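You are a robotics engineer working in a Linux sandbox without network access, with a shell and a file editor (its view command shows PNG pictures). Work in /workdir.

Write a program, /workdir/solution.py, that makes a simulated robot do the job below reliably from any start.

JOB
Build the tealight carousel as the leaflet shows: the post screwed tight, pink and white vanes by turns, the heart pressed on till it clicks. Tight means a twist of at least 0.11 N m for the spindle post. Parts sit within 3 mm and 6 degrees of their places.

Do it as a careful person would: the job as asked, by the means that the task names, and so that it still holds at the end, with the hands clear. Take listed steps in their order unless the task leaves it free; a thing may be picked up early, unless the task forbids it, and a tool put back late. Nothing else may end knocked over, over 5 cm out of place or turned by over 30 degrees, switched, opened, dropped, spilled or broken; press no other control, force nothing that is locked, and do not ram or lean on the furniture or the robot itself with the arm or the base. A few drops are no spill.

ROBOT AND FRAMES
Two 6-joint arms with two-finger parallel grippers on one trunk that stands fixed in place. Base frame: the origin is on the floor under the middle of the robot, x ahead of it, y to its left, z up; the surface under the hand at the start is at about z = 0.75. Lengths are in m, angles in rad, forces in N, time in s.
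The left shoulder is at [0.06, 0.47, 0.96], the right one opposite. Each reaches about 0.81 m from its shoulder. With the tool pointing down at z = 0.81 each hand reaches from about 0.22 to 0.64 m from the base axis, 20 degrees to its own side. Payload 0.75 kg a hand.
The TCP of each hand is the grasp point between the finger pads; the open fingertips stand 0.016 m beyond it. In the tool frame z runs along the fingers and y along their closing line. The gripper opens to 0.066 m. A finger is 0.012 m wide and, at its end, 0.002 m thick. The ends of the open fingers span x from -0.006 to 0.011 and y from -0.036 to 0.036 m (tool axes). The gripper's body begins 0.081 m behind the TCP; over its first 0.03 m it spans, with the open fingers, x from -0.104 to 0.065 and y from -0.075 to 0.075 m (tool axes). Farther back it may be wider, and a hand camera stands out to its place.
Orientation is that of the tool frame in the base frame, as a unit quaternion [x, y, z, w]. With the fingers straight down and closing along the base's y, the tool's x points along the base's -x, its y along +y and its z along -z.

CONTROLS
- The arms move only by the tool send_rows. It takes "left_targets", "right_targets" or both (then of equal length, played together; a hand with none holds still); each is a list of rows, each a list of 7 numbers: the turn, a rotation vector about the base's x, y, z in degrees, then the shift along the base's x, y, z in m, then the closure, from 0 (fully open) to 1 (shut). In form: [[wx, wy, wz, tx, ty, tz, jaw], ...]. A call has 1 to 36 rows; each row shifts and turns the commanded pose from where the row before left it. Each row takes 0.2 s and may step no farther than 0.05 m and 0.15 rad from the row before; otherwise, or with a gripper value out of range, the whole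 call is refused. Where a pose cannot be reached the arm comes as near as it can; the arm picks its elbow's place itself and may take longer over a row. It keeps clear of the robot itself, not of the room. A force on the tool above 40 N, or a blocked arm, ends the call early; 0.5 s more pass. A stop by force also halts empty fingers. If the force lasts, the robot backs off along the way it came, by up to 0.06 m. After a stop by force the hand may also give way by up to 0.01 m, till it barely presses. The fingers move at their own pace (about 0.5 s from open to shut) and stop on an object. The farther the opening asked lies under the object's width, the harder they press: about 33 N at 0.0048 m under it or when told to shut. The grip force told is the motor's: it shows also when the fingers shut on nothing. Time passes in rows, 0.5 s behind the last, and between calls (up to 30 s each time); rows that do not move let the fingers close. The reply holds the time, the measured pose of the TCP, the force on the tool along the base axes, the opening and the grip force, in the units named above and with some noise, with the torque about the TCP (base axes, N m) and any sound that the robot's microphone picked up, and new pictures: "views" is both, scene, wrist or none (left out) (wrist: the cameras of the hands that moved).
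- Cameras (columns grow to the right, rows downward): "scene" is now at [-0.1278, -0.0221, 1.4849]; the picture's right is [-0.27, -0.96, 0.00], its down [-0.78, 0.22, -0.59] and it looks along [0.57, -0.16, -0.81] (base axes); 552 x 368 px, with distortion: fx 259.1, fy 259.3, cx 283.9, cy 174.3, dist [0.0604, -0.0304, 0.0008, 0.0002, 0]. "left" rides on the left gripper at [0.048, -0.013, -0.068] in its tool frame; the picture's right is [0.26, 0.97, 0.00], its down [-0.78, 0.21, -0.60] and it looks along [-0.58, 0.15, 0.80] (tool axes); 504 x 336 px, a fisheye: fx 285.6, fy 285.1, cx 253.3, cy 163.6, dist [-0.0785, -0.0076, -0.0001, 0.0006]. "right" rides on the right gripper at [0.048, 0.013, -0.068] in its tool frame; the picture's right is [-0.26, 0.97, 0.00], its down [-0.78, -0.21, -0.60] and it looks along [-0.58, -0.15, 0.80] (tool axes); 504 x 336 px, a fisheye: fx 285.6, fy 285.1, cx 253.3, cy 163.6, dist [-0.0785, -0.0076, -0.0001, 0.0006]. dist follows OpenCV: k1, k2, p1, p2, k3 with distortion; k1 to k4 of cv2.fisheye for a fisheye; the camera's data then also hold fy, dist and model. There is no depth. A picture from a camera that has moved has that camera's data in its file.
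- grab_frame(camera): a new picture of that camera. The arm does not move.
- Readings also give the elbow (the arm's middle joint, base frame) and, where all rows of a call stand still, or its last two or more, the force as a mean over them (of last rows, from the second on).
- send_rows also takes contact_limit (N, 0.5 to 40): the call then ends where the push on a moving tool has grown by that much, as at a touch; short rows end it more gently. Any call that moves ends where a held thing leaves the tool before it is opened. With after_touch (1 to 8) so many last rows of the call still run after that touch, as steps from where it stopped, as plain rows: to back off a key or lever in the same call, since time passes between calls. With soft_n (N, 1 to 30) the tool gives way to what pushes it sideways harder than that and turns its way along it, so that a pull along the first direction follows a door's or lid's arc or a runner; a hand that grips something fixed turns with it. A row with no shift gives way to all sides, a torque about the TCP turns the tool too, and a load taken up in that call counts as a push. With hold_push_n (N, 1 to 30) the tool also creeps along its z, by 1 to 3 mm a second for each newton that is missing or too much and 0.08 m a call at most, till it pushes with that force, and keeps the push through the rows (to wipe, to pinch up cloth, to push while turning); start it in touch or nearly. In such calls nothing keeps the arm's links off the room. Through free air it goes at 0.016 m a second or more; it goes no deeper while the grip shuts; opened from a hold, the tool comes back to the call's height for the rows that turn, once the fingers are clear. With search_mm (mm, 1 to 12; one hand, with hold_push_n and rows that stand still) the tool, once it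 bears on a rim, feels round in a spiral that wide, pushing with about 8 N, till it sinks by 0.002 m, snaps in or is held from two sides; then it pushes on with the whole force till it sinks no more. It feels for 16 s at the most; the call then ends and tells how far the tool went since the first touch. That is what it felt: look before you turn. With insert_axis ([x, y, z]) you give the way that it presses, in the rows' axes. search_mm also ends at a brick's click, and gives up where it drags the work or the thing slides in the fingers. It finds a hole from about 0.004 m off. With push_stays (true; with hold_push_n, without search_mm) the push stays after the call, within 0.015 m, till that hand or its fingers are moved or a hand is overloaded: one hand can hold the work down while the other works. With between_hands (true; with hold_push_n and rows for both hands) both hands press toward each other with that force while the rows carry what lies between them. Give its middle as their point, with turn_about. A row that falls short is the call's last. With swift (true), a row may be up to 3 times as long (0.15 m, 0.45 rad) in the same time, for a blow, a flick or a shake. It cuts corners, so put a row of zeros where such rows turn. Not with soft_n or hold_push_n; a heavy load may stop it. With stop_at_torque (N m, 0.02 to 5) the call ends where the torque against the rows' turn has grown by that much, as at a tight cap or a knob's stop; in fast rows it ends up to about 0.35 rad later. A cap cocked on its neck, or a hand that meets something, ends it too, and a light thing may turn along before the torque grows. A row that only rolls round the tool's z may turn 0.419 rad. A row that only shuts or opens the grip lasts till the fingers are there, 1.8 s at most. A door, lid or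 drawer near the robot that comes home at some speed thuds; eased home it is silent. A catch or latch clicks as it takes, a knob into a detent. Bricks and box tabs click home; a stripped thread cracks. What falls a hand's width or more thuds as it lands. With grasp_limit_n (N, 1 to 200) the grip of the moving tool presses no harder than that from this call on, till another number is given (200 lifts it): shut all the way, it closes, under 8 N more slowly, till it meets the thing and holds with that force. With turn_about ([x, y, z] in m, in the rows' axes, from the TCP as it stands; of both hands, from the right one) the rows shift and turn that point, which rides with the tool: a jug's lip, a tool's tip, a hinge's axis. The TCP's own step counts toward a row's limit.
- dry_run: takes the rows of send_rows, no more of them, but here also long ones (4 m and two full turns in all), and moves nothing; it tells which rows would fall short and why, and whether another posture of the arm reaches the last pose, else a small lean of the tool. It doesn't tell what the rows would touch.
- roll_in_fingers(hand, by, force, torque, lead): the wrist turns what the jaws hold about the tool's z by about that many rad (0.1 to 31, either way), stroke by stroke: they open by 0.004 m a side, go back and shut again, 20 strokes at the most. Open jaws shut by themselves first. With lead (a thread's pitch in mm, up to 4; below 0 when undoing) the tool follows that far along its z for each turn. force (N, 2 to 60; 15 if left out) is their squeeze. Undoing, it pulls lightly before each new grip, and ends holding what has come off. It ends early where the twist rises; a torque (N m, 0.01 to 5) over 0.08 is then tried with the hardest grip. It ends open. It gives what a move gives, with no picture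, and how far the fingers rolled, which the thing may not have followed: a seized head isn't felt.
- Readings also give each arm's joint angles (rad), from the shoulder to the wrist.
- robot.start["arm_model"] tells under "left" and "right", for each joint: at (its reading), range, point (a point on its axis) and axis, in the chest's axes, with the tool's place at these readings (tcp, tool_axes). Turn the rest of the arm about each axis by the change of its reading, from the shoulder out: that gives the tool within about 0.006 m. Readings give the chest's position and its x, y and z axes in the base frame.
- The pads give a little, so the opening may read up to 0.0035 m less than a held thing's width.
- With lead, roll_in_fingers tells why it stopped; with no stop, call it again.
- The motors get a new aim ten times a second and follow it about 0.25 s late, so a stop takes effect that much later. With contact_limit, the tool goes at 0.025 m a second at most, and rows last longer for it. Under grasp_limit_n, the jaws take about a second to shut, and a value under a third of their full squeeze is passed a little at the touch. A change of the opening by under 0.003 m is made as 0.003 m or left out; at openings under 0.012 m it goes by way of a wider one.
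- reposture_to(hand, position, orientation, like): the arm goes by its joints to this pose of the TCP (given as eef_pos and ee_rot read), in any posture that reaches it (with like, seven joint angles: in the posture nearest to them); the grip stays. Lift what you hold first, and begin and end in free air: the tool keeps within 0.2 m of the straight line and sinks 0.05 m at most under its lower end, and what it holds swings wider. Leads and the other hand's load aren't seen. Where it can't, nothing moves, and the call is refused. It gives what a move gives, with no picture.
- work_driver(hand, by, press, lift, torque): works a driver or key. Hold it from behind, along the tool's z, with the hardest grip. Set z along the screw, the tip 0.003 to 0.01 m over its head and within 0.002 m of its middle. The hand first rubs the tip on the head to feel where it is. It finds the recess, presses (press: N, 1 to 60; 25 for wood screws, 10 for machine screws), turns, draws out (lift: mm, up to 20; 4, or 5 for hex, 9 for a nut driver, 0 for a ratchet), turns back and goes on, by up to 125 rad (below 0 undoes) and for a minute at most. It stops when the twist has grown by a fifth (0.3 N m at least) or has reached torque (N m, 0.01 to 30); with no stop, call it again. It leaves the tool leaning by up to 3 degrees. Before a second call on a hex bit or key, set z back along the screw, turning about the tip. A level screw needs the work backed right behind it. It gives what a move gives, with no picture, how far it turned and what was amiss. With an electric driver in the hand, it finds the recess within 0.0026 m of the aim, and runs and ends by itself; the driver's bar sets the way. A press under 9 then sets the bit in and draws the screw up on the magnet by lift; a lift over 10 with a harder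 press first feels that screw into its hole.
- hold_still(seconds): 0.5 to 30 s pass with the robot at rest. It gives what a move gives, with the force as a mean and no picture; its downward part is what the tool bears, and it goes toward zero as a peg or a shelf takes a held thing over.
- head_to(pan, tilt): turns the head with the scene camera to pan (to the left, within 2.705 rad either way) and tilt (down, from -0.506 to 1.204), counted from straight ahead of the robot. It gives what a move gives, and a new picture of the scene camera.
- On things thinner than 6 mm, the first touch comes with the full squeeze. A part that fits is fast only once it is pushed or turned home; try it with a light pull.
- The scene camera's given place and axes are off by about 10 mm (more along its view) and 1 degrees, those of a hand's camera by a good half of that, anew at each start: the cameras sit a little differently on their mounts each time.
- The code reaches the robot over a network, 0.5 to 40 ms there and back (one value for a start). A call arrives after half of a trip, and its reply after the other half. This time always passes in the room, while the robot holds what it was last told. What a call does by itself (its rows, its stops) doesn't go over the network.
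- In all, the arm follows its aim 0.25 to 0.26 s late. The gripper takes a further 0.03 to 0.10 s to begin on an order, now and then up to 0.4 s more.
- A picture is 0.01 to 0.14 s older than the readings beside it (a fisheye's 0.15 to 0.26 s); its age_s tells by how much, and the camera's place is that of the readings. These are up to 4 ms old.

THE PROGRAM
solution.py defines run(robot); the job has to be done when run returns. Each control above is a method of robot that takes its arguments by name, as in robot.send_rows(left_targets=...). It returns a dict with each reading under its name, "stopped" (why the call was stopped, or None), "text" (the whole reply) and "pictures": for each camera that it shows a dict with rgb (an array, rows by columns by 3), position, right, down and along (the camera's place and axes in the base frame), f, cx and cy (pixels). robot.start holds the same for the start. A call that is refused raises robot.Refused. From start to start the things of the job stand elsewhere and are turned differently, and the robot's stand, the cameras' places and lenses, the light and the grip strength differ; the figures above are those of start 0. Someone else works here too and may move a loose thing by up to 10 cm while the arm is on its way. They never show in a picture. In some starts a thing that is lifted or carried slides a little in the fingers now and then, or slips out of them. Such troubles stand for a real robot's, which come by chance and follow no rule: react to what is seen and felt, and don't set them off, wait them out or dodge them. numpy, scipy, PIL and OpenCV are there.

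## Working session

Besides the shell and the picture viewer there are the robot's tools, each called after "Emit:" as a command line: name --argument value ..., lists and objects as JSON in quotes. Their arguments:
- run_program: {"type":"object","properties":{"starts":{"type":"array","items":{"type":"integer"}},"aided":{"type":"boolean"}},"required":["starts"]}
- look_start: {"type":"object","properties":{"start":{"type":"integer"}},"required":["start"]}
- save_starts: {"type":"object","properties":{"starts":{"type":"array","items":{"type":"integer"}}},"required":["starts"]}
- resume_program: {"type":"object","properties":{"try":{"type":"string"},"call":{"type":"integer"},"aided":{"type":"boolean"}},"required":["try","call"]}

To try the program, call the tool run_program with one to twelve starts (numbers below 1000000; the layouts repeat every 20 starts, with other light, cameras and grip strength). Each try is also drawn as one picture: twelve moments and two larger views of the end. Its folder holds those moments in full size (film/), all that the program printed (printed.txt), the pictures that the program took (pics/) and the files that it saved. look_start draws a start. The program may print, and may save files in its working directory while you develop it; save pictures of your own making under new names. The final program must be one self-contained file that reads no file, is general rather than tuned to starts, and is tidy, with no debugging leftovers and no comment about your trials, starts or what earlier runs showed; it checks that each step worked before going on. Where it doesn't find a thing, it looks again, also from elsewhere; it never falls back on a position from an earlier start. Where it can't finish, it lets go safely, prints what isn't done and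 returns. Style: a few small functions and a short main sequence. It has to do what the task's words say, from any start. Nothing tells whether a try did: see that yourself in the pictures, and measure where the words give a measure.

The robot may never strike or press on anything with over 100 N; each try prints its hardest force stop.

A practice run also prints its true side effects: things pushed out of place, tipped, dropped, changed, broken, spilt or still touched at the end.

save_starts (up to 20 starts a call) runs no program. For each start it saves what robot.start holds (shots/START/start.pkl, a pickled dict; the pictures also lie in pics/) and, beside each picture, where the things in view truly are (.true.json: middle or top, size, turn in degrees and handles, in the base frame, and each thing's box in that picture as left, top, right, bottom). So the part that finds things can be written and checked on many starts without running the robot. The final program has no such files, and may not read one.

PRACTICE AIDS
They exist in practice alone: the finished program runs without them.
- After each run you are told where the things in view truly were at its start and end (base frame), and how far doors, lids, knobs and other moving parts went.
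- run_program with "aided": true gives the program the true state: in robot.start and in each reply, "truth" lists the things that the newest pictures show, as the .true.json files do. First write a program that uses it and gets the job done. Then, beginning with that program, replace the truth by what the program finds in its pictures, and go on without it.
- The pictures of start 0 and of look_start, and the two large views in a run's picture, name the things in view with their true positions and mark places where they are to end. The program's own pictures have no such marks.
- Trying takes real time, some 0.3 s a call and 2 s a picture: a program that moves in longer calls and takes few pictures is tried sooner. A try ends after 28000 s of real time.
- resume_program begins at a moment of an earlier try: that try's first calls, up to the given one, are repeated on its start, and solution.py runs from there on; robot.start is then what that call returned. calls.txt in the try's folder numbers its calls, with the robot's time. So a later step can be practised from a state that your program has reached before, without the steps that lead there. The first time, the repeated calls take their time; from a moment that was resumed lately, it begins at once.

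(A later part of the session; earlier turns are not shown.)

```bash
cd /workdir && cat src/f_cell.py src/g_plan.py
```

```text
# ---------------------------------------------------------------- the work cell (frame: the board's top under the plinth's middle)

def strain(q):
    """How awkward a posture is; infinite where the arm cannot work in it."""
    _, lean, elbow, twist, pitch, roll = np.moveaxis(q, -1, 0)
    works = (lean < 78) & (elbow > 25) & (elbow < 150) & (np.abs(twist) < 125) & (pitch > 13) & (pitch < 120) & (np.abs(roll) < 162)
    return np.where(works, 3 * ramp(-elbow, -50, -25) ** 2 + 3 * ramp(-pitch, -30, -13) ** 2 + (twist / 90) ** 2 + (roll / 160) ** 4, np.inf)


def viewpoint(target, rotation, distance):
    """The tool pose from which the hand's camera sees the target just beyond the fingertips."""
    return pose(target) @ rotation @ shift(*-(np.array([0.048, 0, -0.068]) + distance * unit(np.array([-0.42, 0, 0.9]))))


def find_board(view, guess, doubt):
    """The pose near guess that puts the teal board and the gap of its plinth where the picture has them."""
    grid = np.mgrid[-232:193:14, -420:421:14].reshape(2, -1).T
    radius = np.linalg.norm(grid, axis=1)
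    spots = np.c_[grid, 12.0 * (radius < 84)] * MM
    weights = np.where((np.abs(grid - [-20, 0]) < [170, 380]).all(1) & (radius > 84), 1.0, -1.0) * np.where(np.abs(radius - 84) < 30, 3, 1)
    return search(lambda poses: view.evidence("teal", place(poses, spots)) @ weights, guess, doubt, 8, 300)


class Cell:
    """The two arms and what is known of the things on the board."""

    def __init__(self, robot):
        self.robot, self.plinth, self.parts = robot, Part(KINDS["plinth"], np.eye(4)), []
        self.mishaps, self.last_hold = Counter(), None
        picture = robot.head_to(pan=0.0, tilt=0.9)["pictures"]["scene"]
        view = View(picture, camera_of(picture))
        self.board = board = find_board(view, shift(0.5, 0, 0.759), spread((70, 100, 0.1), (0.01, 0.01, 8)))
        self.arms = {side: Arm(robot, side, board) for side in SHOULDERS}

    def other(self, arm):
        return self.arms["left" if arm.side == "right" else "right"]

    def loose(self, *names):
        return [part for part in self.parts if part.kind.name in names and not part.fitted]

    def fitted(self, *names):
        return [part for part in self.parts if part.kind.name in names and part.fitted]

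    def room_for(self, shape, at, enough, ignoring=()):
        things = [(FIXTURES, np.eye(4))] + [(p.shape, p.pose) for p in self.parts if p not in ignoring and not p.held]
        for thing in things:
            enough = clearance(shape, at, *thing, enough)
        return enough

    def bulk(self, arm, tool):
        """The forearm, the hand and its load at a tool pose."""
        return arm.limbs(tool, arm.gap) + [(p.shape, tool @ p.at) for p in self.parts if p.on is arm]

    def leeway(self, arm, tool, enough):
        """How far the hand and its load keep from everything at a tool pose; the other hand counts as wider than it is."""
        other = self.other(arm)
        for load in self.bulk(arm, tool):
            enough = self.room_for(*load, enough)
            for thing in self.bulk(other, other.pose):
                enough = clearance(*load, *thing, enough + 0.025) - 0.025
        return enough

    def travel(self, arm, goal):
        """Takes the hand to a pose in free air: straight through the joint angles or by way of higher places."""
        def above(tool, height):
            inward = unit((arm.shoulder - tool[:3, 3]) * [1, 1, 0])
            options = [arm.calibration.joints(pose(height * UP + k * inward) @ tool) for k in (0, 0.02, 0.05, 0.1)]
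            return next((q for q in options if q[2] > 25), options[-1])

        def passable(path, margin):
            return all(self.leeway(arm, arm.calibration.tool(q), margin + MM) >= margin for start, end in zip(path, path[1:])
                       for q in np.linspace(start, end, int(np.abs(end - start).max() / 2.5) + 2)[1:])

        ends = min(self.leeway(arm, tool, 0.02) for tool in (arm.pose, goal))
        heights = sorted(itertools.product((0, 0.04, 0.09, 0.16), repeat=2), key=sum)
        for margin, (first, last) in itertools.product((ends - 3 * MM, min(ends - 3 * MM, 6 * MM)), heights):
            path = [arm.q] + [above(tool, h) for tool, h in ((arm.pose, first), (goal, last)) if h] + [arm.calibration.joints(goal)]
            if passable(path, margin):
                return arm.swing(path[1:])
        raise Trouble("the %s arm finds no free way" % arm.side)

    def park(self, arm):
        sign = np.sign(arm.shoulder[1])
        aside = pose(arm.shoulder * [1, 1, 0] + [0.26, -0.02 * sign, 0.25]) @ aim(-5 * sign, 0)
        if np.linalg.norm(difference(aside, arm.pose)[:3]) > 0.03:
            self.travel(arm, aside)

    def look(self, *arms):
        """Takes a picture with each of these hands and tunes their calibration by it."""
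        reply = self.robot.send_rows(views="wrist", **{arm.side + "_targets": [[0.0] * 6 + [arm.jaw]] for arm in arms})
        for arm in self.arms.values():
            arm.read(reply)
        return [self.register(arm, reply["pictures"][arm.side]) for arm in arms]

    def register(self, arm, picture):
        view, known = View(picture, np.eye(4)), arm.calibration
        if known.pictures < 6 and arm.gap > 0.06:
            known.learn(view, arm.shape, known.lens, (5, 3, 2) if known.pictures else (30, 20, 12, 8, 5, 3, 2))

        def camera(state):
            return known.tool(arm.q, state) @ known.lens(state)

        view.pose = camera(known.state)
        view.screens = [(a.shape, a.pose) for a in self.arms.values()] + [(p.shape, p.pose) for p in self.parts]
        if not known.pictures:
            doubt = known.doubt
            known.learn(view, KIT, camera, (12, 8, 5, 3, 2), find_board(view, np.eye(4), 3 * known.expected(camera)[1]))
            known.doubt = doubt
        found = known.learn(view, BOARD if self.parts else KIT, camera, (16, 12, 8, 5, 3, 2) if known.pictures < 4 else (5, 3, 2))
        view.found = found  # dev
        view.screens = [(a.shape, a.pose) for a in self.arms.values()]
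        known.pictures += found.support > 0.3
        return view

    def survey(self, variety):
        """Pictures of the whole board, beginning with the plinth from several sides. With variety they are taken from other places."""
        views = []
        for arm in self.arms.values():
            self.park(self.other(arm))
            arm.grip(OPEN)
            sign, towards = np.sign(arm.shoulder[1]), heading(-arm.shoulder)
            stations = [(0, 0, towards, 18, 0, 0.27), (0, 0, towards, 25, 60, 0.25), (0, 0, towards + 25 * sign, 20, -60, 0.25),
                        (-140, 90, towards / 2, -8, 0, 0.27), (-130, 280, 0, -10, 0, 0.27), (-30, 340, -50 * sign, -15, 0, 0.27),
                        (40, 310, 0, -5, 0, 0.27), (-10, 180, towards, -5, 0, 0.27), (70, 110, towards, 12, 0, 0.28)]
            for x, y, azimuth, tilt, roll, distance in stations + variety * RANDOM.normal(0, [45, 45, 20, 6, 20, 0], (len(stations), 6)):
                options = [viewpoint([x * MM, sign * y * MM, 0], aim(azimuth, tilt + more, roll), distance + farther)
                           for farther in (0, 0.04, 0.08) for more in (0, 6, 12, 20)]
                for tool in options:
                    if strain(arm.calibration.joints(tool)) < 3 and self.leeway(arm, tool, 0.021) > 0.02:
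                        self.travel(arm, tool)
                        views += self.look(arm)
                        break
        return views


# ---------------------------------------------------------------- choosing grasps

Carry = namedtuple("Carry", "arm grasp gap roll to final")
VANE_NAMES = ("pink vane", "white vane")
LAST_PARTS = (*VANE_NAMES, "heart")


def rolled(degrees):
    """A vane turns like this about its bar when fingers shut on it askew, or let it go short of its rest."""
    return shift(z=6.3 * MM) @ turn("x", degrees) @ shift(z=-6.3 * MM)


def on_plinth(cell, part):
    return np.linalg.norm((part.middle - cell.plinth.middle)[:2]) < 84 * MM and part.middle[2] > 18 * MM


def resting_places(cell, part):
    """Poses on free spots of the board in which the part could be put down for a new grasp."""
    shape = part.shape
    things = np.concatenate([BOARD.points[BOARD.points[:, 2] > MM]] + [place(p.pose, p.shape.points) for p in cell.parts if p is not part])
    spots = [spot for spot in itertools.product(np.arange(-0.13, 0.111, 0.04), np.arange(-0.32, 0.321, 0.04))
             if np.linalg.norm(spot - cell.plinth.pose[:2, 3]) > 0.15 and np.linalg.norm(things[:, :2] - spot, axis=1).min() > shape.radius + 0.006]
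    poses = [grounded(shape, yaw @ rest @ pose(-shape.middle)) for rest in part.kind.rests for yaw in about(0, 20)]
    return [shift(*spot) @ at for spot in spots for at in poses]


def hold_costs(poses, arm, grasp, gap, floor):
    """How awkward the grasp is with the part in each of the poses."""
    tools, costs = poses @ grasp.tool, np.full(len(poses), np.inf)
    fair = np.flatnonzero(tools[:, 2, 2] < -0.45)
    fair = fair[(tools[fair, 2, :3] @ hand_shape(round(gap / MM)).corners.T).min(1) + tools[fair, 2, 3] > floor[fair]]
    costs[fair] = strain(arm.calibration.rough_joints(tools[fair]))
    return costs


def graspable(cell, part, at, arm, grasp, gap, margin, rotor=False):
    """Whether the open hand can come in and out with the part lying at a pose; if asked, also past the finished rotor."""
    limbs = (limb for back in (0, 0.012, 0.03, 0.05) for limb in arm.limbs(at @ grasp.tool @ shift(z=-back), gap))
    return all(cell.room_for(*limb, 2 * margin, [part]) >= margin
               and not (rotor and clearance(*limb, CAROUSEL, cell.plinth.pose, 2 * margin) < margin) for limb in limbs)


def plan(cell, part, goals, fitting=True):
    """The first carry on the easiest way to one of the goals, where need be by putting the part down and grasping it anew."""
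    rotor = fitting and part.kind.name in LAST_PARTS and not on_plinth(cell, part)
    holds, rolls, places = list(itertools.product(cell.arms.values(), part.kind.grasps)), part.kind.rolls, resting_places(cell, part)
    for stops, spare, margin in (([], 11 * MM, 4 * MM), (places, 11 * MM, 4 * MM), (places, 7 * MM, MM)):
        poses = np.array([part.pose, *goals, *stops])
        final = np.isin(np.arange(len(poses)), np.arange(len(goals)) + 1)
        gaps = [min(grasp.width + spare, OPEN) for _, grasp in holds]
        floor = np.where(np.arange(len(poses)), margin - 1.8 * MM, -9 * MM)
        costs = np.dstack([np.transpose([hold_costs(poses @ rolled(roll), *hold, gap, floor) for hold, gap in zip(holds, gaps)])
                           + (roll / 14) ** 2 for roll in rolls])
        costs += np.array([[2 * cell.mishaps[arm, id(grasp)]] for arm, grasp in holds])
        costs[final, :, 1:] = np.inf
        costs[:, [abs(grasp.tool[0, 1]) > 0.9 for _, grasp in holds], 1:] = np.inf
        costs[np.ix_(final, [fitting and not grasp.fits for _, grasp in holds])] = np.inf
        best, checked = costs.min(2), set()
        while route := [(p, h, costs[p, h].argmin()) for p, h in easiest(best, final)]:
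            for p, h, r in route:
                if (p, h, r) not in checked and not (final[p] and fitting):
                    checked.add((p, h, r))
                    if not graspable(cell, part, poses[p] @ rolled(rolls[r]), *holds[h], gaps[h], margin, rotor):
                        costs[p, h, r] = np.inf
                        best[p, h] = costs[p, h].min()
                        break
            else:
                (_, h, first), (p, _, second) = route[:2]
                return Carry(*holds[h], gaps[h], rolled(rolls[first]), poses[p] @ rolled(rolls[second]), final[p])
    return None


def easiest(costs, final, carries=4):
    """The cheapest chain of (pose, hold) pairs that leads from the first pose to a final one."""
    ahead = [np.where(final, 0.0, np.inf)]
    for _ in range(carries):
        ahead.append(np.minimum(ahead[0], (costs + (costs + ahead[-1][:, None]).min(0)).min(1) + 4))
    p, route = 0, []
    while np.isfinite(ahead.pop()[p]) and not final[p]:
        totals = costs[p] + costs + ahead[-1][:, None]
        to, h = np.unravel_index(np.argmin(totals), totals.shape)
        route += [(p, h), (to, h)]
        p = to
    return route
```

```bash
cd /workdir && cat src/h_skills.py
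```

```text
# ---------------------------------------------------------------- picking up and putting down

IN_HAND = spread(0.7, 0.8), spread(2.5, 5)
SLACK = {"plinth": spread((2, 2, 0.1), (0.05, 0.05, 2)), "post": spread(1.5, (0.3, 0.3, 0.1)), "hub": spread((1, 1, 0.5), (1.5, 1.5, 6))}
FROM_ABOVE = -20, -5, 10, 25


def sight(cell, views, part, *doubts, or_at=()):
    """Corrects the part's pose by these pictures, with the first doubt that will do. Returns whether they show it there."""
    screens = [(BOARD, np.eye(4))] + [(p.shape, p.pose) for p in cell.parts if p is not part]
    on_board = not part.on and not on_plinth(cell, part) or part is cell.plinth
    shape = WAX if part.shape is TEALIGHT and not on_board else part.shape
    fits = [fit(views, shape, guess, doubt, (12, 8, 5, 3, 2) if doubt[0, 0] > 2 * MM ** 2 else (5, 3, 2), screens)
            for doubt in doubts for guess in (*or_at, part.pose)]
    found = next(found for found in fits if found.support >= max(other.support for other in fits) - 0.1)
    show(cell, views, part, found, shape)  # dev
    seen = found.support > (max(part.kind.sure - 0.3, 0.4) if on_board else 0.28) and found.count > 20
    if seen:
        part.put(found.pose, part.on)
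    return seen


def insist(cell, views, part, *doubts):
    if not sight(cell, views, part, *doubts):
        raise Trouble("the %s is not where it should be" % part.kind.name)


def watch(cell, arm, spot, across, distances=(0.16, 0.19, 0.23), tilts=(10, 22, 34, 46), elsewhere=False):
    """Takes this hand's camera to a place from which it sees the spot at a good angle to another line of sight."""
    tools = np.array([viewpoint(spot, aim(azimuth, tilt, roll), distance)
                      for azimuth in range(0, 360, 15) for tilt in tilts for roll in (-30, 0, 30) for distance in distances])
    eyes = (tools @ arm.calibration.lens())[:, :3, 3]
    angles = arm.calibration.rough_joints(tools)
    costs = (0.3 * strain(angles) + 3 * (unit(eyes - spot) @ unit(across)) ** 2 + 15 * np.linalg.norm(eyes - spot, axis=1)
             + np.abs(angles - arm.q).max(1) / 150 + 10 * elsewhere * (unit(eyes - spot) @ unit(arm.eye - spot) > 0.93))
    screens = cell.bulk(cell.other(arm), cell.other(arm).pose)[:1] + [(p.shape, p.pose) for p in cell.fitted(*VANE_NAMES)]
    around = spot + 6 * MM * np.array([[1, 0, 0.3], [-1, 0, 0.3], [0, 1, 0.3], [0, -1, 0.3]])
    for k in np.argsort(costs)[:np.isfinite(costs).sum()]:
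        hidden = np.any([shape.hides(place(inverse(at), around), place(inverse(at), eyes[k]), 0) for shape, at in screens], 0)
        if hidden.sum() < 2 and cell.leeway(arm, tools[k], 0.016) > 0.015:
            return cell.travel(arm, tools[k])
    raise Trouble("the %s hand finds no place to look from" % arm.side)


def close_in(part, arm, grasp, tool):
    """Brings the open fingers round the part, straight along their length, and shuts them."""
    arm.line(tool @ shift(z=-0.012))
    arm.trim(tool @ shift(z=-0.012), TIP, (1.5, 3))
    arm.line(tool)
    arm.trim(tool, TIP, (1.2, 1.0), 3)
    arm.grip(0, part.kind.force)
    note("gripped", part.kind.name, arm.side, arm.gap, grasp.width, arm.reply[arm.side + "_gripper_force"], difference(arm.pose, tool) * 1000)  # dev
    if not -min(4 * MM, 0.7 * grasp.width) < arm.gap - grasp.width < 2.5 * MM:
        raise Trouble("the fingers missed the %s" % part.kind.name)
    part.at = nudged(np.eye(4), difference(inverse(arm.pose) @ tool, np.eye(4)) * [1, 0, 1, 0, 1, 0]) @ inverse(grasp.tool)
    part.on, part.grasp = arm, grasp


def take_hold(cell, part, carry):
    """Looks at the part from close by and grasps it."""
    arm, hold = carry.arm, carry.roll @ carry.grasp.tool
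    cell.last_hold = arm, id(carry.grasp)
    cell.park(cell.other(arm))
    arm.grip(OPEN)
    watch(cell, arm, part.middle, (part.pose @ hold)[:3, :3] @ [-0.42, 0, 0.9], tilts=FROM_ABOVE)
    views = cell.look(arm)
    insist(cell, views, part, spread(3, 6))
    arm.grip(max(carry.gap, 0.04))
    cell.travel(arm, part.pose @ hold @ shift(z=-0.05))
    views += cell.look(arm)
    insist(cell, views[1:], part, spread(1, 2))
    insist(cell, views, part, spread(1.5, 4))
    arm.grip(carry.gap)
    close_in(part, arm, carry.grasp, part.pose @ hold)


def pick(cell, part, carry):
    take_hold(cell, part, carry)
    carry.arm.line(shift(z=0.05) @ carry.arm.pose, free=False)
    insist(cell, cell.look(carry.arm), part, *IN_HAND)


def back_off(arm):
    arm.grip(arm.gap + 10 * MM)
    arm.line(arm.pose @ shift(z=-0.045), free=False)


def let_go(part, on=None):
    arm = part.on
    part.put(part.pose, on)
    back_off(arm)


def lay_down(cell, part, at):
    """Puts the held part on the board and finds out how it has come to rest."""
    arm = part.on
    cell.travel(arm, shift(z=0.04) @ at @ inverse(part.at))
    sight(cell, cell.look(arm), part, *IN_HAND)
    tool, hand = at @ inverse(part.at), hand_shape(round(arm.gap / MM) + 10).corners
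    if not np.isfinite(strain(arm.calibration.joints(tool))) or place(tool, hand)[:, 2].min() < -3 * MM:
        tool = at @ part.grasp.tool
    tool[2, 3] -= place(tool, np.r_[hand, place(part.at, part.shape.corners)])[:, 2].min()
    arm.line(shift(z=0.005) @ tool)
    arm.trim(shift(z=MM) @ tool, TIP, (4, 0.8), 4)
    note("  laying", difference(part.pose, at) * 1000, np.array(arm.reply[arm.side + "_ft_force"]))  # dev
    let_go(part)
    arm.grip(OPEN)
    views = cell.look(arm)
    watch(cell, arm, part.middle, arm.eye - part.middle, tilts=FROM_ABOVE)
    views += cell.look(arm)
    options = [weigh(views, part.kind, part.pose)] + examine(views, part.kind, part.middle[:2])
    found = max(options, key=lambda option: option[0])[2]
    show(cell, views, part, found, part.shape)  # dev
    if found.support < part.kind.sure - 0.1:
        raise Trouble("the %s has not stayed where it was put" % part.kind.name)
    part.put(found.pose)
    checkpoint(cell, "laid")  # dev


def way_out(cell, part):
    """The carry that takes a part towards a free spot well off the plinth."""
    spots = [at for at in resting_places(cell, part) if abs(place(at, part.shape.middle)[1] - cell.plinth.middle[1]) > 0.19
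             and np.linalg.norm(place(at, part.shape.middle) - part.middle) > 0.1]
    return plan(cell, part, spots, fitting=False)


def free_up(cell, part):
    """Moves the part aside or, where no hand gets at it, the neighbour that is in the way. Returns whether it could."""
    for other in sorted(cell.loose(*list(KINDS)[1:]), key=lambda other: np.linalg.norm(other.middle - part.middle))[:4]:
        thinned = copy.copy(cell)
        thinned.parts = [p for p in cell.parts if p is part or p is not other]
        if way_out(thinned, part) and (carry := way_out(cell, other)):
            note("clear away", other.kind.name, carry.arm.side, other.pose[:3, 3] * 1000, carry.to[:3, 3] * 1000)  # dev
            pick(cell, other, carry)
            lay_down(cell, other, carry.to)
            return True
    return False


def prepare(cell, name, goals):
    """A loose part of this name and the carry that takes it to a goal, once it has been put down and grasped anew as often as that needs."""
    parts = [part for part in cell.loose(name) if on_plinth(cell, part)] or cell.loose(name)
    if not parts:
        raise Trouble("a %s is missing" % name)
    for _ in range(8):
        part, carry = next(((part, carry) for part in parts if (carry := plan(cell, part, goals))), (parts[0], None))
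        if not carry:
            if free_up(cell, part):
                continue
            break
        note("plan", part.kind.name, carry.arm.side, carry.final, [g is carry.grasp for g in part.kind.grasps].index(True), "gap", carry.gap, "roll %d" % heading(carry.roll[1:, 1]), part.pose[:3, 3] * 1000, "%d" % heading(part.pose[2, [2, 1]]), carry.to[:3, 3] * 1000, "%d" % heading(carry.to[2, [2, 1]]))  # dev
        if carry.final:
            return part, carry
        pick(cell, part, carry)
        lay_down(cell, part, carry.to)
        parts = [part]
    raise Trouble("no grasp takes a %s to its place" % name)


# ---------------------------------------------------------------- fitting a part onto another

def measure(cell, arm, part, base, goal):
    """How far the part at this hand is from a pose on the base, by the pictures of both hands."""
    for last in (False, False, True):
        views = cell.look(*cell.arms.values())
        if sight(cell, views, base, SLACK[base.kind.name]):
            screens = [(p.shape, p.pose) for p in cell.parts if p is not base]
            for view in views:
                view.pose = base.pose @ inverse(fit([view], base.shape, base.pose, spread(0.5, 0.1), (3, 2), screens).pose) @ view.pose
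            if sight(cell, views, part, *IN_HAND, or_at=[] if part.held else [base.pose @ goal]):
                note("  miss", difference(part.pose, base.pose @ goal) * [1000, 1000, 1000, 57.3, 57.3, 57.3])  # dev
                return difference(part.pose, base.pose @ goal)
        if not last:
            watch(cell, cell.other(arm), part.pose[:3, 3], arm.eye - part.pose[:3, 3], elsewhere=True)
    raise Trouble("the %s or the %s is not where it should be" % (part.kind.name, base.kind.name))


def align(cell, part, base, goal, within):
    """Brings the held part to within so many mm of a pose on the base."""
    arm = part.on
    for _ in range(5):
        miss = measure(cell, arm, part, base, goal)
        tool, askew = base.pose @ goal @ inverse(part.at), np.linalg.norm(miss[3:]) > np.radians(2)
        if strain(arm.calibration.joints(tool)) > 6 or cell.room_for(arm.shape, tool, MM, [part]) < -2 * MM:
            raise Trouble("the %s has shifted too far in the fingers" % part.kind.name)
        if askew:
            arm.line(tool)
        if arm.trim(tool, part.at[:3, 3], (within, 1.2), 10) and np.linalg.norm(miss[:2]) < 1.5 * MM and not askew:
            return


def hover(cell, part, base, goal, depth):
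    """Takes the held part over its place on the base, which is so deep, and has the other hand watch."""
    arm, wanted = part.on, base.pose @ goal
    cell.travel(arm, shift(z=depth + 0.03) @ wanted @ inverse(part.at))
    arm.line(shift(z=depth + 0.007) @ wanted @ inverse(part.at))
    mouth = wanted[:3, 3] + depth * UP * ("vane" not in part.kind.name)
    watch(cell, cell.other(arm), mouth, arm.eye - mouth)


def lower(part, goal, tries):
    """Lets the held part down, too softly to harm what it meets. Returns whether it got as low as the goal."""
    for _ in range(tries):
        part.on.slide(goal[:3, 3] - part.pose[:3, 3] - MM * UP, part.at[:3, 3], free=False)
        note("    lower", (part.pose - goal)[:3, 3] * 1000, np.array(part.on.reply[part.on.side + "_ft_force"]))  # dev
        if part.pose[2, 3] < goal[2, 3] + 0.5 * MM:
            return True
    return False


def insert(cell, part, base, goal, depth):
    """Gets the held part into the mouth of its place. A hand that meets the rim slides on outward, so it aims a little short."""
    arm = part.on
    carry = Carry(arm, part.grasp, min(part.grasp.width + 10 * MM, OPEN), np.eye(4), goal, True)

    def entered(miss):
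        part.begun = carry if np.linalg.norm(miss[:2]) < 3 * MM and miss[2] < depth - 2 * MM else None
        return part.begun

    hover(cell, part, base, goal, depth)
    for attempt in range(6):
        short = 0.8 * MM * unit((arm.shoulder - base.middle) * [1, 1, 0]) @ base.pose[:3, :3]
        align(cell, part, base, pose(short + (depth + 2.2 * MM) * UP) @ goal, 0.5)
        checkpoint(cell, "aligned")  # dev
        lower(part, base.pose @ shift(z=depth - 3.5 * MM) @ goal, 3)
        if not entered(difference(part.pose, base.pose @ goal)) and (attempt > 1 or part.shape is not POST):
            arm.feel(part.at[:3, 3])
            entered(difference(part.pose, base.pose @ goal))
        miss = measure(cell, arm, part, base, goal)
        if entered(miss):
            return
        arm.line(shift(z=depth + 0.008 - miss[2]) @ arm.pose, free=False)
    raise Trouble("the %s does not go in" % part.kind.name)


def bear_down(part, forces, done):
    """Presses on the held part with one force after the other till it is done, and eases off."""
    arm = part.on
    for newtons in forces:
        if done():
            break
        arm.press(arm.q, part.at[:3, 3], newtons)
        note("    press", newtons, part.pose[:3, 3] * 1000, arm.reply[arm.side + "_mean force"])  # dev
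    arm.press(arm.q, part.at[:3, 3], 0.4)


def leave(cell, part, base, goal, within=1.6):
    """Lets the part go. Returns whether it sits in its place, no more than so many mm too high."""
    arm = part.on
    let_go(part, base)
    miss = measure(cell, arm, part, base, goal)
    part.fitted = np.linalg.norm(miss[:2]) < 2.5 * MM and miss[2] < within * MM and np.linalg.norm(miss[3:5]) < np.radians(6)
    note("DONE" if part.fitted else "NOT SEATED", part.kind.name, part.at[:3, 3] * 1000, truth(cell, part.kind.name), truth(cell, "plinth"))  # dev
    checkpoint(cell, part.kind.name)  # dev
    return part.fitted


def push_home(cell, part, base, goal):
    """Sinks a part that has entered its place. Where it binds, the fingers let go and take a fresh hold."""
    arm = part.on
    for _ in range(3):
        if not lower(part, base.pose @ goal, 2):
            bear_down(part, (2, 5, 8), lambda: part.pose[2, 3] < (base.pose @ goal)[2, 3] + 0.5 * MM)
        if leave(cell, part, base, goal):
            return
        close_in(part, arm, part.grasp, part.pose @ part.grasp.tool)
    raise Trouble("the %s does not sit in its place" % part.kind.name)
```

```bash
cd /workdir && cat src/i_steps.py src/j_main.py; cat dev/wrap.py dev/driver.py dev/build.py dev/lg.sh dev/calls.py
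```

```text
# ---------------------------------------------------------------- the leaflet's steps

POST_SET, POST_HOME = shift(z=28.8 * MM), shift(z=21.5 * MM)
HUB_HOME, HEART_HOME = shift(z=97.7 * MM), shift(z=24.1 * MM)


def vacant(base, seats, parts):
    return [seat for seat in seats if all(np.linalg.norm((base.pose @ seat - part.pose)[:3, 3]) > 0.01 for part in parts)]


def engage(cell, name, base, seats, depth, choose=None):
    """Brings a part of this name into the mouth of a seat, unless one was left there. Returns it, still held, and the seat."""
    for part in cell.loose(name):
        if part.begun:
            take_hold(cell, part, part.begun)
            return part, part.begun.to
    part, carry = prepare(cell, name, seats)
    seat = choose(carry.to) if choose else inverse(base.pose) @ carry.to
    pick(cell, part, carry)
    insert(cell, part, base, seat, depth)
    return part, seat


def seat_tealight(cell):
    rings = vacant(cell.plinth, RINGS, cell.fitted("tealight"))
    tealight, carry = prepare(cell, "tealight", [cell.plinth.pose @ ring @ yaw for ring in rings for yaw in about(0, 20)])
    seat = inverse(cell.plinth.pose) @ carry.to
    pick(cell, tealight, carry)
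    hover(cell, tealight, cell.plinth, seat, 6.4 * MM)
    align(cell, tealight, cell.plinth, shift(z=8.5 * MM) @ seat, 0.45)
    if not leave(cell, tealight, cell.plinth, seat):
        raise Trouble("the tealight does not sit in its ring")


def stand_post(cell):
    post, seat = engage(cell, "post", cell.plinth, [cell.plinth.pose @ POST_SET @ yaw for yaw in about(0, 15)], 4.5 * MM)
    push_home(cell, post, cell.plinth, seat)


def arc(arm, centre, hold, start, end):
    """The joint angles that take a hold round an upright axis."""
    azimuths = np.linspace(start, end, int(abs(end - start) / 6) + 2)[1:]
    return [arm.calibration.joints(pose(centre) @ turn("z", azimuth) @ hold) for azimuth in azimuths]


def window(arm, centre, hold):
    """The first and last azimuth at which the arm can keep a hold round an upright axis."""
    azimuths = heading(centre - arm.shoulder) + np.arange(-60, 61, 5)
    fair = azimuths[strain(arm.calibration.rough_joints(np.array([pose(centre) @ turn("z", a) @ hold for a in azimuths]))) < 3]
    return (fair[0], fair[-1]) if len(fair) else (0, 0)


COLLAR = pinches((2, 0, 81), 24.2, LEVEL, [45])[0]


def stroke(cell, arm, post, start, end, force, look=False):
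    """Goes back with open fingers, measures the post if asked to, grips its collar and turns it."""
    arm.grip(COLLAR.width + 12 * MM)
    views = cell.look(arm) if look else []
    arm.swing(arc(arm, post.pose[:3, 3], COLLAR.tool, heading(arm.pose[:3, 2]), start))
    if look:
        views += cell.look(arm)
        insist(cell, views, cell.plinth, SLACK["plinth"])
        insist(cell, views, post, SLACK["post"])
    centre = post.pose[:3, 3]
    arm.trim(pose(centre) @ turn("z", start) @ COLLAR.tool, TIP, (1.2, 2), 2)
    arm.grip(0, force)
    if abs(arm.gap - COLLAR.width) > 3 * MM or arm.reply[arm.side + "_gripper_force"] < force - 5:
        raise Trouble("the fingers do not hold the post")
    note("  stroke", force, arm.reply[arm.side + "_gripper_force"], post.at[:3, 3] * 1000, arm.gap, truth(cell, "post"), truth(cell, "plinth"))  # dev
    arm.swing(arc(arm, centre, COLLAR.tool, start, end), free=False, rest=False)


def screw_post(cell):
    """Runs the post down with a light grip till it sinks no more, then tightens it with a grip that slips at about 0.2 N m."""
    post = cell.fitted("post")[0]
    arm = max(cell.arms.values(), key=lambda arm: np.ptp(window(arm, post.pose[:3, 3], COLLAR.tool)))
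    end, start = window(arm, post.pose[:3, 3], COLLAR.tool)
    middle, height = (start + end) / 2, np.inf
    cell.park(cell.other(arm))
    arm.grip(COLLAR.width + 12 * MM)
    tool = pose(post.pose[:3, 3]) @ turn("z", middle) @ COLLAR.tool
    cell.travel(arm, tool @ shift(z=-0.04))
    arm.line(tool)
    for _ in range(10):
        stroke(cell, arm, post, start, end, 7, look=True)
        if height - 0.5 * MM < post.at[2, 3] < POST_HOME[2, 3] + MM:
            break
        height = post.at[2, 3]
        for _ in range(int(380 / (start - end))):
            stroke(cell, arm, post, start, end, 7)
    else:
        raise Trouble("the post does not screw down")
    for _ in range(2):
        stroke(cell, arm, post, middle + 20, middle - 20, 19)
    back_off(arm)
    note("SCREWED", truth(cell, "post"), truth(cell, "plinth"))  # dev
    checkpoint(cell, "screwed")  # dev


def set_hub(cell):
    """The hub is set so that a hole faces each arm as nearly as can be."""
    post = cell.fitted("post")[0]
    between = turn("z", np.mean([heading(post.middle - arm.shoulder) for arm in cell.arms.values()]))
    hub, seat = engage(cell, "hub", post, [pose(post.pose[:3, 3]) @ HUB_HOME @ between @ yaw for yaw in about(30, 60)], 39.5 * MM)
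    push_home(cell, hub, post, seat)


PUSHER = pose([-0.07, 0, 0.008]) @ aim(0, 45) @ pose(-TIP)


def spin(cell, hub, degrees):
    """Turns the rotor by up to so many degrees, by pushing one of its vanes with the shut fingertips."""
    way, centre, options = np.sign(degrees), hub.pose[:3, 3], []
    for arm, vane in itertools.product(cell.arms.values(), cell.fitted(*VANE_NAMES)):
        first, last = window(arm, centre, PUSHER)
        start = wrap(heading(-vane.pose[:3, 0]) - 30 * way)
        if first - 5 <= start <= last + 5:
            options.append((min(abs(degrees) + 10, way * ((last if way > 0 else first) - start)), arm, start))
    reach, arm, start = max(options, key=lambda option: option[0], default=(0, None, 0))
    if reach < 15:
        raise Trouble("no vane is in reach to turn the rotor by")
    cell.park(cell.other(arm))
    arm.grip(0)
    tool, end = pose(centre) @ turn("z", start) @ PUSHER, start + way * reach
    cell.travel(arm, tool @ shift(z=-0.055))
    arm.line(tool)
    arm.swing([q for q in arc(arm, centre, PUSHER, start, end) for _ in range(2)] + arc(arm, centre, PUSHER, end, end - 10 * way))
    hub.put(pose(centre) @ turn("z", way * (reach - 10)) @ pose(-centre) @ hub.pose, hub.on)
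    arm.line(arm.pose @ shift(z=-0.055))
    arm.grip(OPEN)
    note("spun", arm.side, degrees, start, reach, heading(hub.pose[:3, 0]))  # dev
    watch(cell, arm, hub.middle, [1, 0, 0], distances=(0.2, 0.24))
    find_rotor(cell, cell.look(arm), hub)
    note("spun to", heading(hub.pose[:3, 0]), truth(cell, "hub"))  # dev
    checkpoint(cell, "spun")  # dev


def find_rotor(cell, views, hub):
    """Finds out how the rotor stands, by its vanes first and then by the hub."""
    yaws = np.array([turn("z", yaw) for yaw in sorted(range(-51, 52, 3), key=abs)])
    scores = sum(coverage(views, part.shape, hub.pose @ yaws @ part.at) for part in cell.parts if part.on is hub)
    hub.at = hub.at @ yaws[np.argmax(scores)]
    insist(cell, views, hub, SLACK["hub"])


def vane_seats(cell, centre):
    """Where a vane sits when it points at a shoulder: there the pushes of that arm do not turn the hub."""
    return [pose(centre) @ turn("z", heading(arm.shoulder - centre)) @ SOCKETS[0] for arm in cell.arms.values()]


def present(cell, hub, holes, seat):
    """Turns the rotor till one of the holes stands near the seat, keeping a vane on the near side to turn it by."""
    vanes = cell.fitted(*VANE_NAMES)

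    def way(hole):
        return wrap(heading(seat[:3, 0]) - heading((hub.pose @ hole)[:3, 0]))

    def effort(hole):
        return abs(way(hole)) + 9 * max(min((abs(wrap(heading(-vane.pose[:3, 0]) + way(hole))) for vane in vanes), default=0) - 90, 0)

    for _ in range(7):
        hole = min(holes, key=effort)
        if not vanes or abs(way(hole)) < 16:
            return hole
        spin(cell, hub, way(hole))
    raise Trouble("the rotor does not stay where it is turned")


def fit_vane(cell, name):
    """Pink vanes go into every other hole, white ones into the rest."""
    hub, vanes = cell.fitted("hub")[0], cell.fitted(*VANE_NAMES)
    holes = vacant(hub, SOCKETS, vanes)
    if vanes and name == "pink vane":
        holes = [hole for hole in holes if abs(angle(hole[:3, 0], vanes[0].at[:3, 0]) - 120) < 30]
    vane, hole = engage(cell, name, hub, vane_seats(cell, hub.pose[:3, 3]), 13 * MM, partial(present, cell, hub, holes))
    push_home(cell, vane, hub, hole)


def heart_seats(cell, centre):
    return [pose(centre) @ pose(rotation=cell.plinth.pose[:3, :3]) @ HEART_HOME @ yaw for yaw in about(90, 180)]


def press_heart(cell):
    """Presses the heart on ever harder till it clicks, and checks that it is down once the fingers are off it."""
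    hub = cell.fitted("hub")[0]
    for arm in cell.arms.values():
        arm.heard.clear()
    heart, seat = engage(cell, "heart", hub, heart_seats(cell, hub.pose[:3, 3]), 15 * MM)
    arm = heart.on
    for _ in range(3):
        bear_down(heart, (2, 5, 8, 11, 13, 15, 17, 20), lambda: "snap" in arm.heard)
        if leave(cell, heart, hub, seat, within=1.1 if "snap" in arm.heard else 0.5):
            return
        arm.heard.clear()
        close_in(heart, arm, heart.grasp, heart.pose @ heart.grasp.tool)
    raise Trouble("the heart does not click home")


def make_room(cell):
    """Moves aside the vanes and the heart where the growing carousel would keep the hands from them."""
    centre = (cell.plinth.pose @ POST_HOME @ HUB_HOME)[:3, 3]
    for part in cell.loose(*LAST_PARTS):
        goals = (heart_seats if part.kind.name == "heart" else vane_seats)(cell, centre)
        for _ in range(3):
            if plan(cell, part, goals) or not free_up(cell, part):
                break


# ---------------------------------------------------------------- starting afresh after trouble

def put_aside(cell, part):
    """Puts the held part on the board as it is held."""
    arm, grasp = part.on, part.grasp
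    poses = np.array([at @ rolled(roll) for roll in part.kind.rolls for at in resting_places(cell, part)])
    gap = min(grasp.width + 11 * MM, OPEN)
    costs = hold_costs(poses, arm, grasp, gap, np.full(len(poses), 2 * MM)) + np.arange(len(poses)) / len(poses)
    for k in np.argsort(costs)[:np.isfinite(costs).sum()]:
        if graspable(cell, part, poses[k], arm, grasp, gap, 3 * MM, rotor=True):
            return lay_down(cell, part, poses[k])
    raise Trouble("there is no room to put the %s down" % part.kind.name)


def free_hands(cell):
    """Puts down what a hand still holds and takes the hands into free air."""
    for part in [part for part in cell.parts if part.held]:
        arm = part.on
        arm.grip(0, part.kind.force)
        if arm.gap < 0.3 * part.grasp.width:
            cell.parts.remove(part)
        elif part.begun:
            let_go(part, cell.plinth if part.kind.name not in LAST_PARTS else cell.fitted("hub")[0])
        else:
            arm.line(shift(z=0.05) @ arm.pose, free=False)
            sight(cell, cell.look(arm), part, *IN_HAND, spread(5, 15))
            put_aside(cell, part)
    for arm in cell.arms.values():
        if cell.leeway(arm, arm.pose, 0.013) < 0.012:
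            back_off(arm)


def find_plinth(cell, views):
    plinth = cell.plinth
    if not sight(cell, views, plinth, SLACK["plinth"]):
        rough = search(lambda poses: coverage(views, PLINTH, poses), plinth.pose, spread((50, 50, 0.1), 0.01), 6, 120)
        fits = [fit(views, PLINTH, rough @ turn("z", yaw), spread((6, 6, 0.1), (0.05, 0.05, 8)), (16, 12, 8, 5, 3, 2)) for yaw in range(-45, 45, 15)]
        plinth.put(max(fits, key=lambda found: found.support).pose)
        insist(cell, views, plinth, SLACK["plinth"])


def take_stock(cell):
    """Finds out anew where everything is. What is not found is looked for again from other places."""
    first, views = not cell.parts, []
    for round_ in range(3):
        fresh = cell.survey(variety=round_ > 0 or not first)
        views += fresh
        if round_ == 0:
            cell.parts = cell.parts or [cell.plinth]
            find_plinth(cell, views)
            for hub in cell.fitted("hub"):
                find_rotor(cell, views, hub)
            cell.parts = [cell.plinth] + [part for part in cell.parts[1:] if part.fitted or on_plinth(cell, part) and sight(cell, views, part, spread(3, 6))]
        for view in fresh:
            view.screens += [(part.shape, part.pose) for part in cell.parts if part.fitted]
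        cell.parts += find_parts(views, cell.parts)
        note("stock", round_, len(cell.parts), [(p.kind.name, np.round(p.middle[:2] * 1000).tolist(), round(p.found[1].support, 2)) for p in cell.parts if not p.fitted and hasattr(p, "found")])  # dev
        if len(cell.parts) == sum(kind.count for kind in KINDS.values()):
            break
    checkpoint(cell, "stock")  # dev


# ---------------------------------------------------------------- the main sequence

STEPS = ([("a tealight in its ring", seat_tealight)] * 4
         + [("room round the plinth", make_room), ("the post on its stud", stand_post), ("the post screwed tight", screw_post),
            ("the hub on the spindle", set_hub)]
         + [("a " + name + " in the hub", partial(fit_vane, name=name)) for name in VANE_NAMES for _ in range(3)]
         + [("the heart pressed on", press_heart)])


def build(cell, steps):
    """Works through the steps. After any trouble it frees the hands, looks at everything anew and takes the step again."""
    for _ in range(16):
        try:
            free_hands(cell)
            take_stock(cell)
            while steps:
                note("STEP", steps[0][0])  # dev
                steps[0][1](cell)
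                steps.pop(0)
            return
        except (Trouble, cell.robot.Refused) as trouble:
            print("Starting over with %s: %s" % (steps[0][0], trouble))
            note("TROUBLE", trouble, traceback.format_exc().replace("\n", " | ")[-900:])  # dev
            checkpoint(cell, "trouble")  # dev
            cell.mishaps[cell.last_hold] += 1


def withdraw(cell):
    """Lets go of everything and takes the hands clear."""
    for action in (free_hands, *[lambda cell, arm=arm: (arm.grip(OPEN), cell.park(arm)) for arm in cell.arms.values()]):
        try:
            action(cell)
        except (Trouble, cell.robot.Refused) as trouble:
            print("While withdrawing:", trouble)


def run(robot):
    cell, steps = Cell(robot), list(STEPS)
    build(cell, steps)
    withdraw(cell)
    print("Not done: " + "; ".join(name for name, _ in steps) if steps else "The carousel is built.")
exec(open('/workdir/dev/lib.py').read())
T0=time.time()
def log(*a): print(*a,file=open('log.txt','a'))
ROBOT=None
def note(*a):
    log('[%d %.0fs %.0fr]'%(ROBOT.n,ROBOT.last['time'],time.time()-T0),*[np.round(x,2) if isinstance(x,np.ndarray) else (round(x,4) if isinstance(x,float) else x) for x in a])
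NS=[0]
import traceback
def show(cell,views,part,found,shape):
    NS[0]+=1; os.makedirs('fits',exist_ok=True); d=difference(found.pose,part.pose)
    note('   fit %03d'%NS[0],part.kind.name,'sup %.2f n %d'%(found.support,found.count),d[:3]*1000,np.degrees(d[3:]).round(1),'sd',np.sqrt(np.diag(found.doubt))[:3]*1000)
    scr=[(BOARD,np.eye(4))]+[(p.shape,p.pose) for p in cell.parts if p is not part]
    if views: pickle.dump(([(v.key,v.pose,[(round(s.gapmm),a) for s,a in v.screens if hasattr(s,'gapmm')]) for v in views],part.kind.name,part.pose,found.pose,[(p.kind.name,p.pose) for p in cell.parts if p is not part]),open('fits/%03d.pkl'%NS[0],'wb'))
    if views: cv2.imwrite('fits/%03d.jpg'%NS[0],np.hstack([draw(v,[(shape,found.pose)],3,(480,400),scr) for v in sorted(views,key=lambda v:np.linalg.norm(v.pose[:3,3]-part.middle)*(len(views)>4))[:4]]))
class Rec:
    """counts calls and keeps the replies"""
    def __init__(s,robot,n=0):
        global ROBOT; ROBOT=s
        s.r=robot; s.start=robot.start; s.Refused=robot.Refused; s.n=n; s.last=robot.start; s.truth={}
    def __getattr__(s,k):
        if k.startswith('__'): raise AttributeError(k)
        f=getattr(s.r,k)
        def g(*a,**kw):
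            s.n+=1; r=f(*a,**kw)
            if 'time' in r: s.last=r
            if k=='send_rows': pickle.dump((s.n,kw,{x:y for x,y in r.items() if x not in('pictures','text')}),open('calls.pkl','ab'))
            if r.get('stopped'): note('STOPPED',r['stopped'])
            for key in r:
                if 'heard' in key and r[key]: note('SOUND',key,r[key])
            return r
        return g
def checkpoint(cell,name=''):
    A={h:({k:v for k,v in a.__dict__.items() if k not in('robot','calibration','reply')},a.calibration.__dict__) for h,a in cell.arms.items()}
    P=[(p.kind.name,p.at,p.on and (p.on.side if p.held else cell.parts.index(p.on)),p.fitted,p.grasp) for p in cell.parts]
    P=[x[:4]+(x[4] and tuple(x[4]),) for x in P]
    pickle.dump((ROBOT.n,cell.board,A,P),open('ck_%d.pkl'%ROBOT.n,'wb')); note('CHECKPOINT',name)
def restore(robot,path):
    n,board,A,P=pickle.load(open(path,'rb')); cell=Cell.__new__(Cell); cell.robot=Rec(robot,n) if robot else None; cell.board=board; cell.arms={}
    for h,(a,c) in A.items():
        arm=cell.arms[h]=Arm.__new__(Arm); arm.__dict__.update(a); arm.robot=cell.robot; arm.reply=robot and robot.start
        arm.heard=set()
        if not hasattr(arm,'stray'): arm.stray=np.zeros(6); arm.unsure=np.pad(arm.unsure,((0,0),(0,1),(0,1)))
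        arm.calibration=Calibration.__new__(Calibration); arm.calibration.__dict__.update(c)
    cell.parts=[]
    cell.parts=[Part(KINDS[x[0]],x[1]) for x in P]; cell.plinth=cell.parts[0]; cell.mishaps,cell.last_hold=Counter(),None
    for p,(k,at,h,f,g) in zip(cell.parts,P): p.on=cell.parts[h] if isinstance(h,int) else cell.arms.get(h); p.fitted=f; p.grasp=g and Grasp(*g)
    return cell
def truth(cell,name,reply=None):
    """true poses (board frame needs plinth centre) of things of that name in the last reply"""
    return [(t['centre'],t['yaw'],t['tilt']) for t in (reply or ROBOT.last).get('truth',[]) if name in t['name']]
def named(cell,name): return [p for p in cell.parts if p.kind.name==name]
def said(arm): return [l for l in arm.reply['text'].split('\n') if not l.startswith(('left_','right_','left joints','right joints','chest','head','time'))]
_hs=hand_shape
def hand_shape(g): s=_hs(g); s.gapmm=g; return s
_vi=View.__init__
def _vi2(self,picture,*a): _vi(self,picture,*a); self.key=(np.round(picture['position'],4).tolist(),int(picture['rgb'].sum()))
View.__init__=_vi2
def load_fit(d,k):
    V,name,prior,found,others=pickle.load(open(d+'/fits/%03d.pkl'%k,'rb')); out=[]; J={f:json.load(open(f)) for f in glob.glob(d+'/pics/*t.json')}
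    for key,at,hands in V:
        for f,j in J.items():
            if np.allclose(j['position'],key[0],atol=2e-4):
                rgb=cv2.imread(f[:-4]+'png')[...,::-1].copy()
                if int(rgb.sum())==key[1]: out.append(View(dict(j,rgb=rgb),at,[(hand_shape(g),a) for g,a in hands])); break
    return out,KINDS[name],prior,found,[(BOARD,np.eye(4))]+[(KINDS[n].shape,a) for n,a in others]
exec(open('/workdir/dev/wrap.py').read())
_run = run
def run(robot):
    n = int(os.getcwd().split('start')[-1])
    if n in SHORT:
        STEPS[:] = STEPS[4:8] + STEPS[-1:]
    _run(Rec(robot))
    note('END', [(t['name'], np.round(t['centre'], 4).tolist(), t['yaw'], t['tilt']) for t in ROBOT.last.get('truth', [])])
import glob,ast,builtins,sys,re
src=''.join(open(f).read() for f in sorted(glob.glob('/workdir/src/*.py')))
out=''.join(l for l in src.splitlines(True) if not l.rstrip().endswith('# dev'))
open('/workdir/final.py','w').write(out)
t=ast.parse(out); defined=set(dir(builtins)); used={}
for n in ast.walk(t):
    if isinstance(n,(ast.FunctionDef,ast.ClassDef)): defined.add(n.name)
    elif isinstance(n,ast.arg): defined.add(n.arg)
    elif isinstance(n,ast.alias): defined.add(n.asname or n.name)
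    elif isinstance(n,ast.ExceptHandler) and n.name: defined.add(n.name)
    elif isinstance(n,ast.Name): (used.setdefault(n.id,0) if isinstance(n.ctx,ast.Load) else defined.add(n.id))
    elif isinstance(n,ast.Attribute): used.setdefault('.'+n.attr,0)
print('undefined',[u for u in used if u[0]!='.' and u not in defined])
print('unused',[d for d in defined-set(dir(builtins)) if d not in used and '.'+d not in used and not d.startswith('_') and d!='run'])
print(len(out.splitlines()),'lines; longest',max(map(len,out.splitlines())))
#!/bin/bash
# lg.sh run from to [pattern]
awk -F'[][ ]' -v a=$2 -v b=$3 '$2>=a && $2<=b' /workdir/runs/$1/log.txt | grep -a "${4:-.}" | grep -a -v "${5:-  trim\|stock\|CHECKPOINT}" | sed 's/Traceback.*//; s/ sd \[.*//; s/  */ /g' | cut -c1-${W:-170} | sed 's/^\[\([0-9]*\) [0-9]*s [0-9]*r\]/\1/'
import pickle,numpy as np
def calls(run):
    out=[]; f=open('/workdir/runs/%s/calls.pkl'%run,'rb')
    while True:
        try: out.append(pickle.load(f))
        except EOFError: return out
def moved(run,name,thr=0.0012):
    last=None
    for n,kw,r in calls(run):
        for t in r.get('truth',[]):
            if name in t['name']:
                c=np.array(t['centre'])
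                if last is None or np.linalg.norm(c-last[1])>thr or abs(t['yaw']-last[2])>1.5:
                    print(run,name,'between',last and last[0],n,c,t['yaw'],t['tilt']); last=[n,c,t['yaw']]
                last[0]=n
def dump(run,a,b,names=('plinth',)):
    np.set_printoptions(precision=1,suppress=True,linewidth=200)
    for n,kw,r in calls(run):
        if a<=n<=b:
            for h in ('left','right'):
                if h+'_targets' in kw:
                    R=np.array(kw[h+'_targets']); print(n,h[0],len(R),'cmd',R[:,:3].sum(0),R[:,3:6].sum(0)*1000,'jaw %.2f'%R[-1,6],'pos',np.array(r[h+'_eef_pos'])*1000,'F',np.array(r[h+'_ft_force']),[(np.round(np.array(t['centre'])*1000).astype(int).tolist(),t['tilt']) for t in r.get('truth',[]) if any(x in t['name'] for x in names)])
```

```bash
cd /workdir && for r in 48 49 50 51 52 53; do echo == $r; grep -a "TROUBLE\|NOT SEATED" runs/034_start$r/log.txt | sed 's/Traceback.*//; s/ \+/ /g' | cut -c1-260; done
```

```text
== 48
[144 277s 275r] NOT SEATED tealight [39.46 38.57 19.86] [([0.578, -0.027, 0.789], -99.0, 9), ([0.578, -0.103, 0.786], 96.0, 0), ([0.502, -0.103, 0.786], -127.0, 0), ([0.502, -0.027, 0.786], 155.0, 0)] [([0.54, -0.065, 0.775], -90.0, 0)]
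[144 277s 275r] TROUBLE the tealight does not sit in its ring 
== 49
[93 203s 215r] NOT SEATED tealight [-38.91 40.08 18.52] [([0.452, 0.123, 0.789], -172.0, 9), ([0.35, 0.13, 0.77], -90.0, 0), ([0.528, 0.123, 0.786], 92.0, 0), ([0.317, -0.067, 0.77], -89.0, 0)] [([0.49, 0.085, 0.775], -90.0, 0)]
[93 203s 215r] TROUBLE the tealight does not sit in its ring 
[203 431s 438r] NOT SEATED tealight [ 39.64 -38.6 19.33] [([0.452, 0.123, 0.786], -170.0, 0), ([0.35, 0.13, 0.77], -90.0, 0), ([0.528, 0.123, 0.786], 92.0, 0), ([0.528, 0.047, 0.789], -69.0, 9)] [([0.49, 0.085, 0.775], -90.0, 0)]
[203 431s 438r] TROUBLE the tealight does not sit in its ring 
[270 581s 598r] NOT SEATED tealight [-39.7 -35.74 19.35] [([0.452, 0.123, 0.786], -170.0, 0), ([0.35, 0.13, 0.77], -90.0, 0), ([0.528, 0.123, 0.786], 92.0, 0), ([0.452, 0.047, 0.79], -96.0, 10)] [([0.49, 0.085, 0.775], -90.0, 0)]
[270 581s 598r] TROUBLE the tealight does not sit in its ring 
== 50
[537 1222s 1449r] TROUBLE the right arm was stopped in row 6 (right hand): the held thing left the tool; the commanded pose is now the measured one e "/workdir/src/h_skills.py", line 81, in pick | carry.arm.line(shift(z=0.05) @ carry.arm.pose, free=False) | ~~
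== 51
[160 299s 298r] NOT SEATED tealight [39.62 39.17 19.46] [([0.528, -0.053, 0.786], 82.0, 0), ([0.452, -0.053, 0.786], -110.0, 0), ([0.452, 0.023, 0.786], 119.0, 0), ([0.528, 0.023, 0.789], 10.0, 9)] [([0.49, -0.015, 0.775], -90.0, 0)]
[160 299s 298r] TROUBLE the tealight does not sit in its ring 
[852 1864s 2277r] TROUBLE the white vane is not where it should be ~~~~~^^^^^^ | File "/workdir/src/i_steps.py", line 178, in fit_vane | vane, hole = engage(cell, name, hub, vane_seats(cell, hub.pose[:3, 3]), 13 * MM, partial(present, cell, hub, holes)) | ~~~~
[929 2018s 2448r] TROUBLE the left arm finds no free way e 178, in fit_vane | vane, hole = engage(cell, name, hub, vane_seats(cell, hub.pose[:3, 3]), 13 * MM, partial(present, cell, hub, holes)) | ~~~~~~^^^^^^^^^^^^^^^^^^^^^^^^^^^^^^^^^^^^^^^^^^^^^^^^^^^^^^^^^
== 52
[137 250s 245r] NOT SEATED tealight [ 36.8 -38.96 19.2 ] [([0.452, -0.027, 0.786], 30.0, 0), ([0.453, -0.103, 0.786], 35.0, 0), ([0.294, -0.163, 0.769], 141.0, 30), ([0.528, -0.103, 0.789], -100.0, 8)] [([0.49, -0.065, 0.775], -90.0, 0)]
[137 250s 245r] TROUBLE the tealight does not sit in its ring 
[204 379s 377r] NOT SEATED tealight [ 39.01 -39.02 17.63] [([0.452, -0.027, 0.786], 30.0, 0), ([0.453, -0.103, 0.786], 35.0, 0), ([0.294, -0.163, 0.769], 141.0, 30), ([0.528, -0.103, 0.789], -41.0, 8)] [([0.49, -0.065, 0.775], -90.0, 0)]
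[204 379s 377r] TROUBLE the tealight does not sit in its ring 
[260 494s 476r] TROUBLE the fingers missed the tealight 
[734 1583s 1829r] TROUBLE the fingers missed the pink vane ^^ | File "/workdir/src/i_steps.py", line 178, in fit_vane | vane, hole = engage(cell, name, hub, vane_seats(cell, hub.pose[:3, 3]), 13 * MM, partial(present, cell, hub, holes)) | ~~~~~~^^^^^^^^^^^^^^^
== 53
[505 1093s 1333r] TROUBLE the fingers missed the pink vane ial(present, cell, hub, holes)) | ~~~~~~^^^^^^^^^^^^^^^^^^^^^^^^^^^^^^^^^^^^^^^^^^^^^^^^^^^^^^^^^^^^^^^^^^^^^^^^^^^^^^^^^^^^^^^^^^^^^^^^^ | File "/workdir/src/i_steps.py", line 19, in engage | part, ca
```

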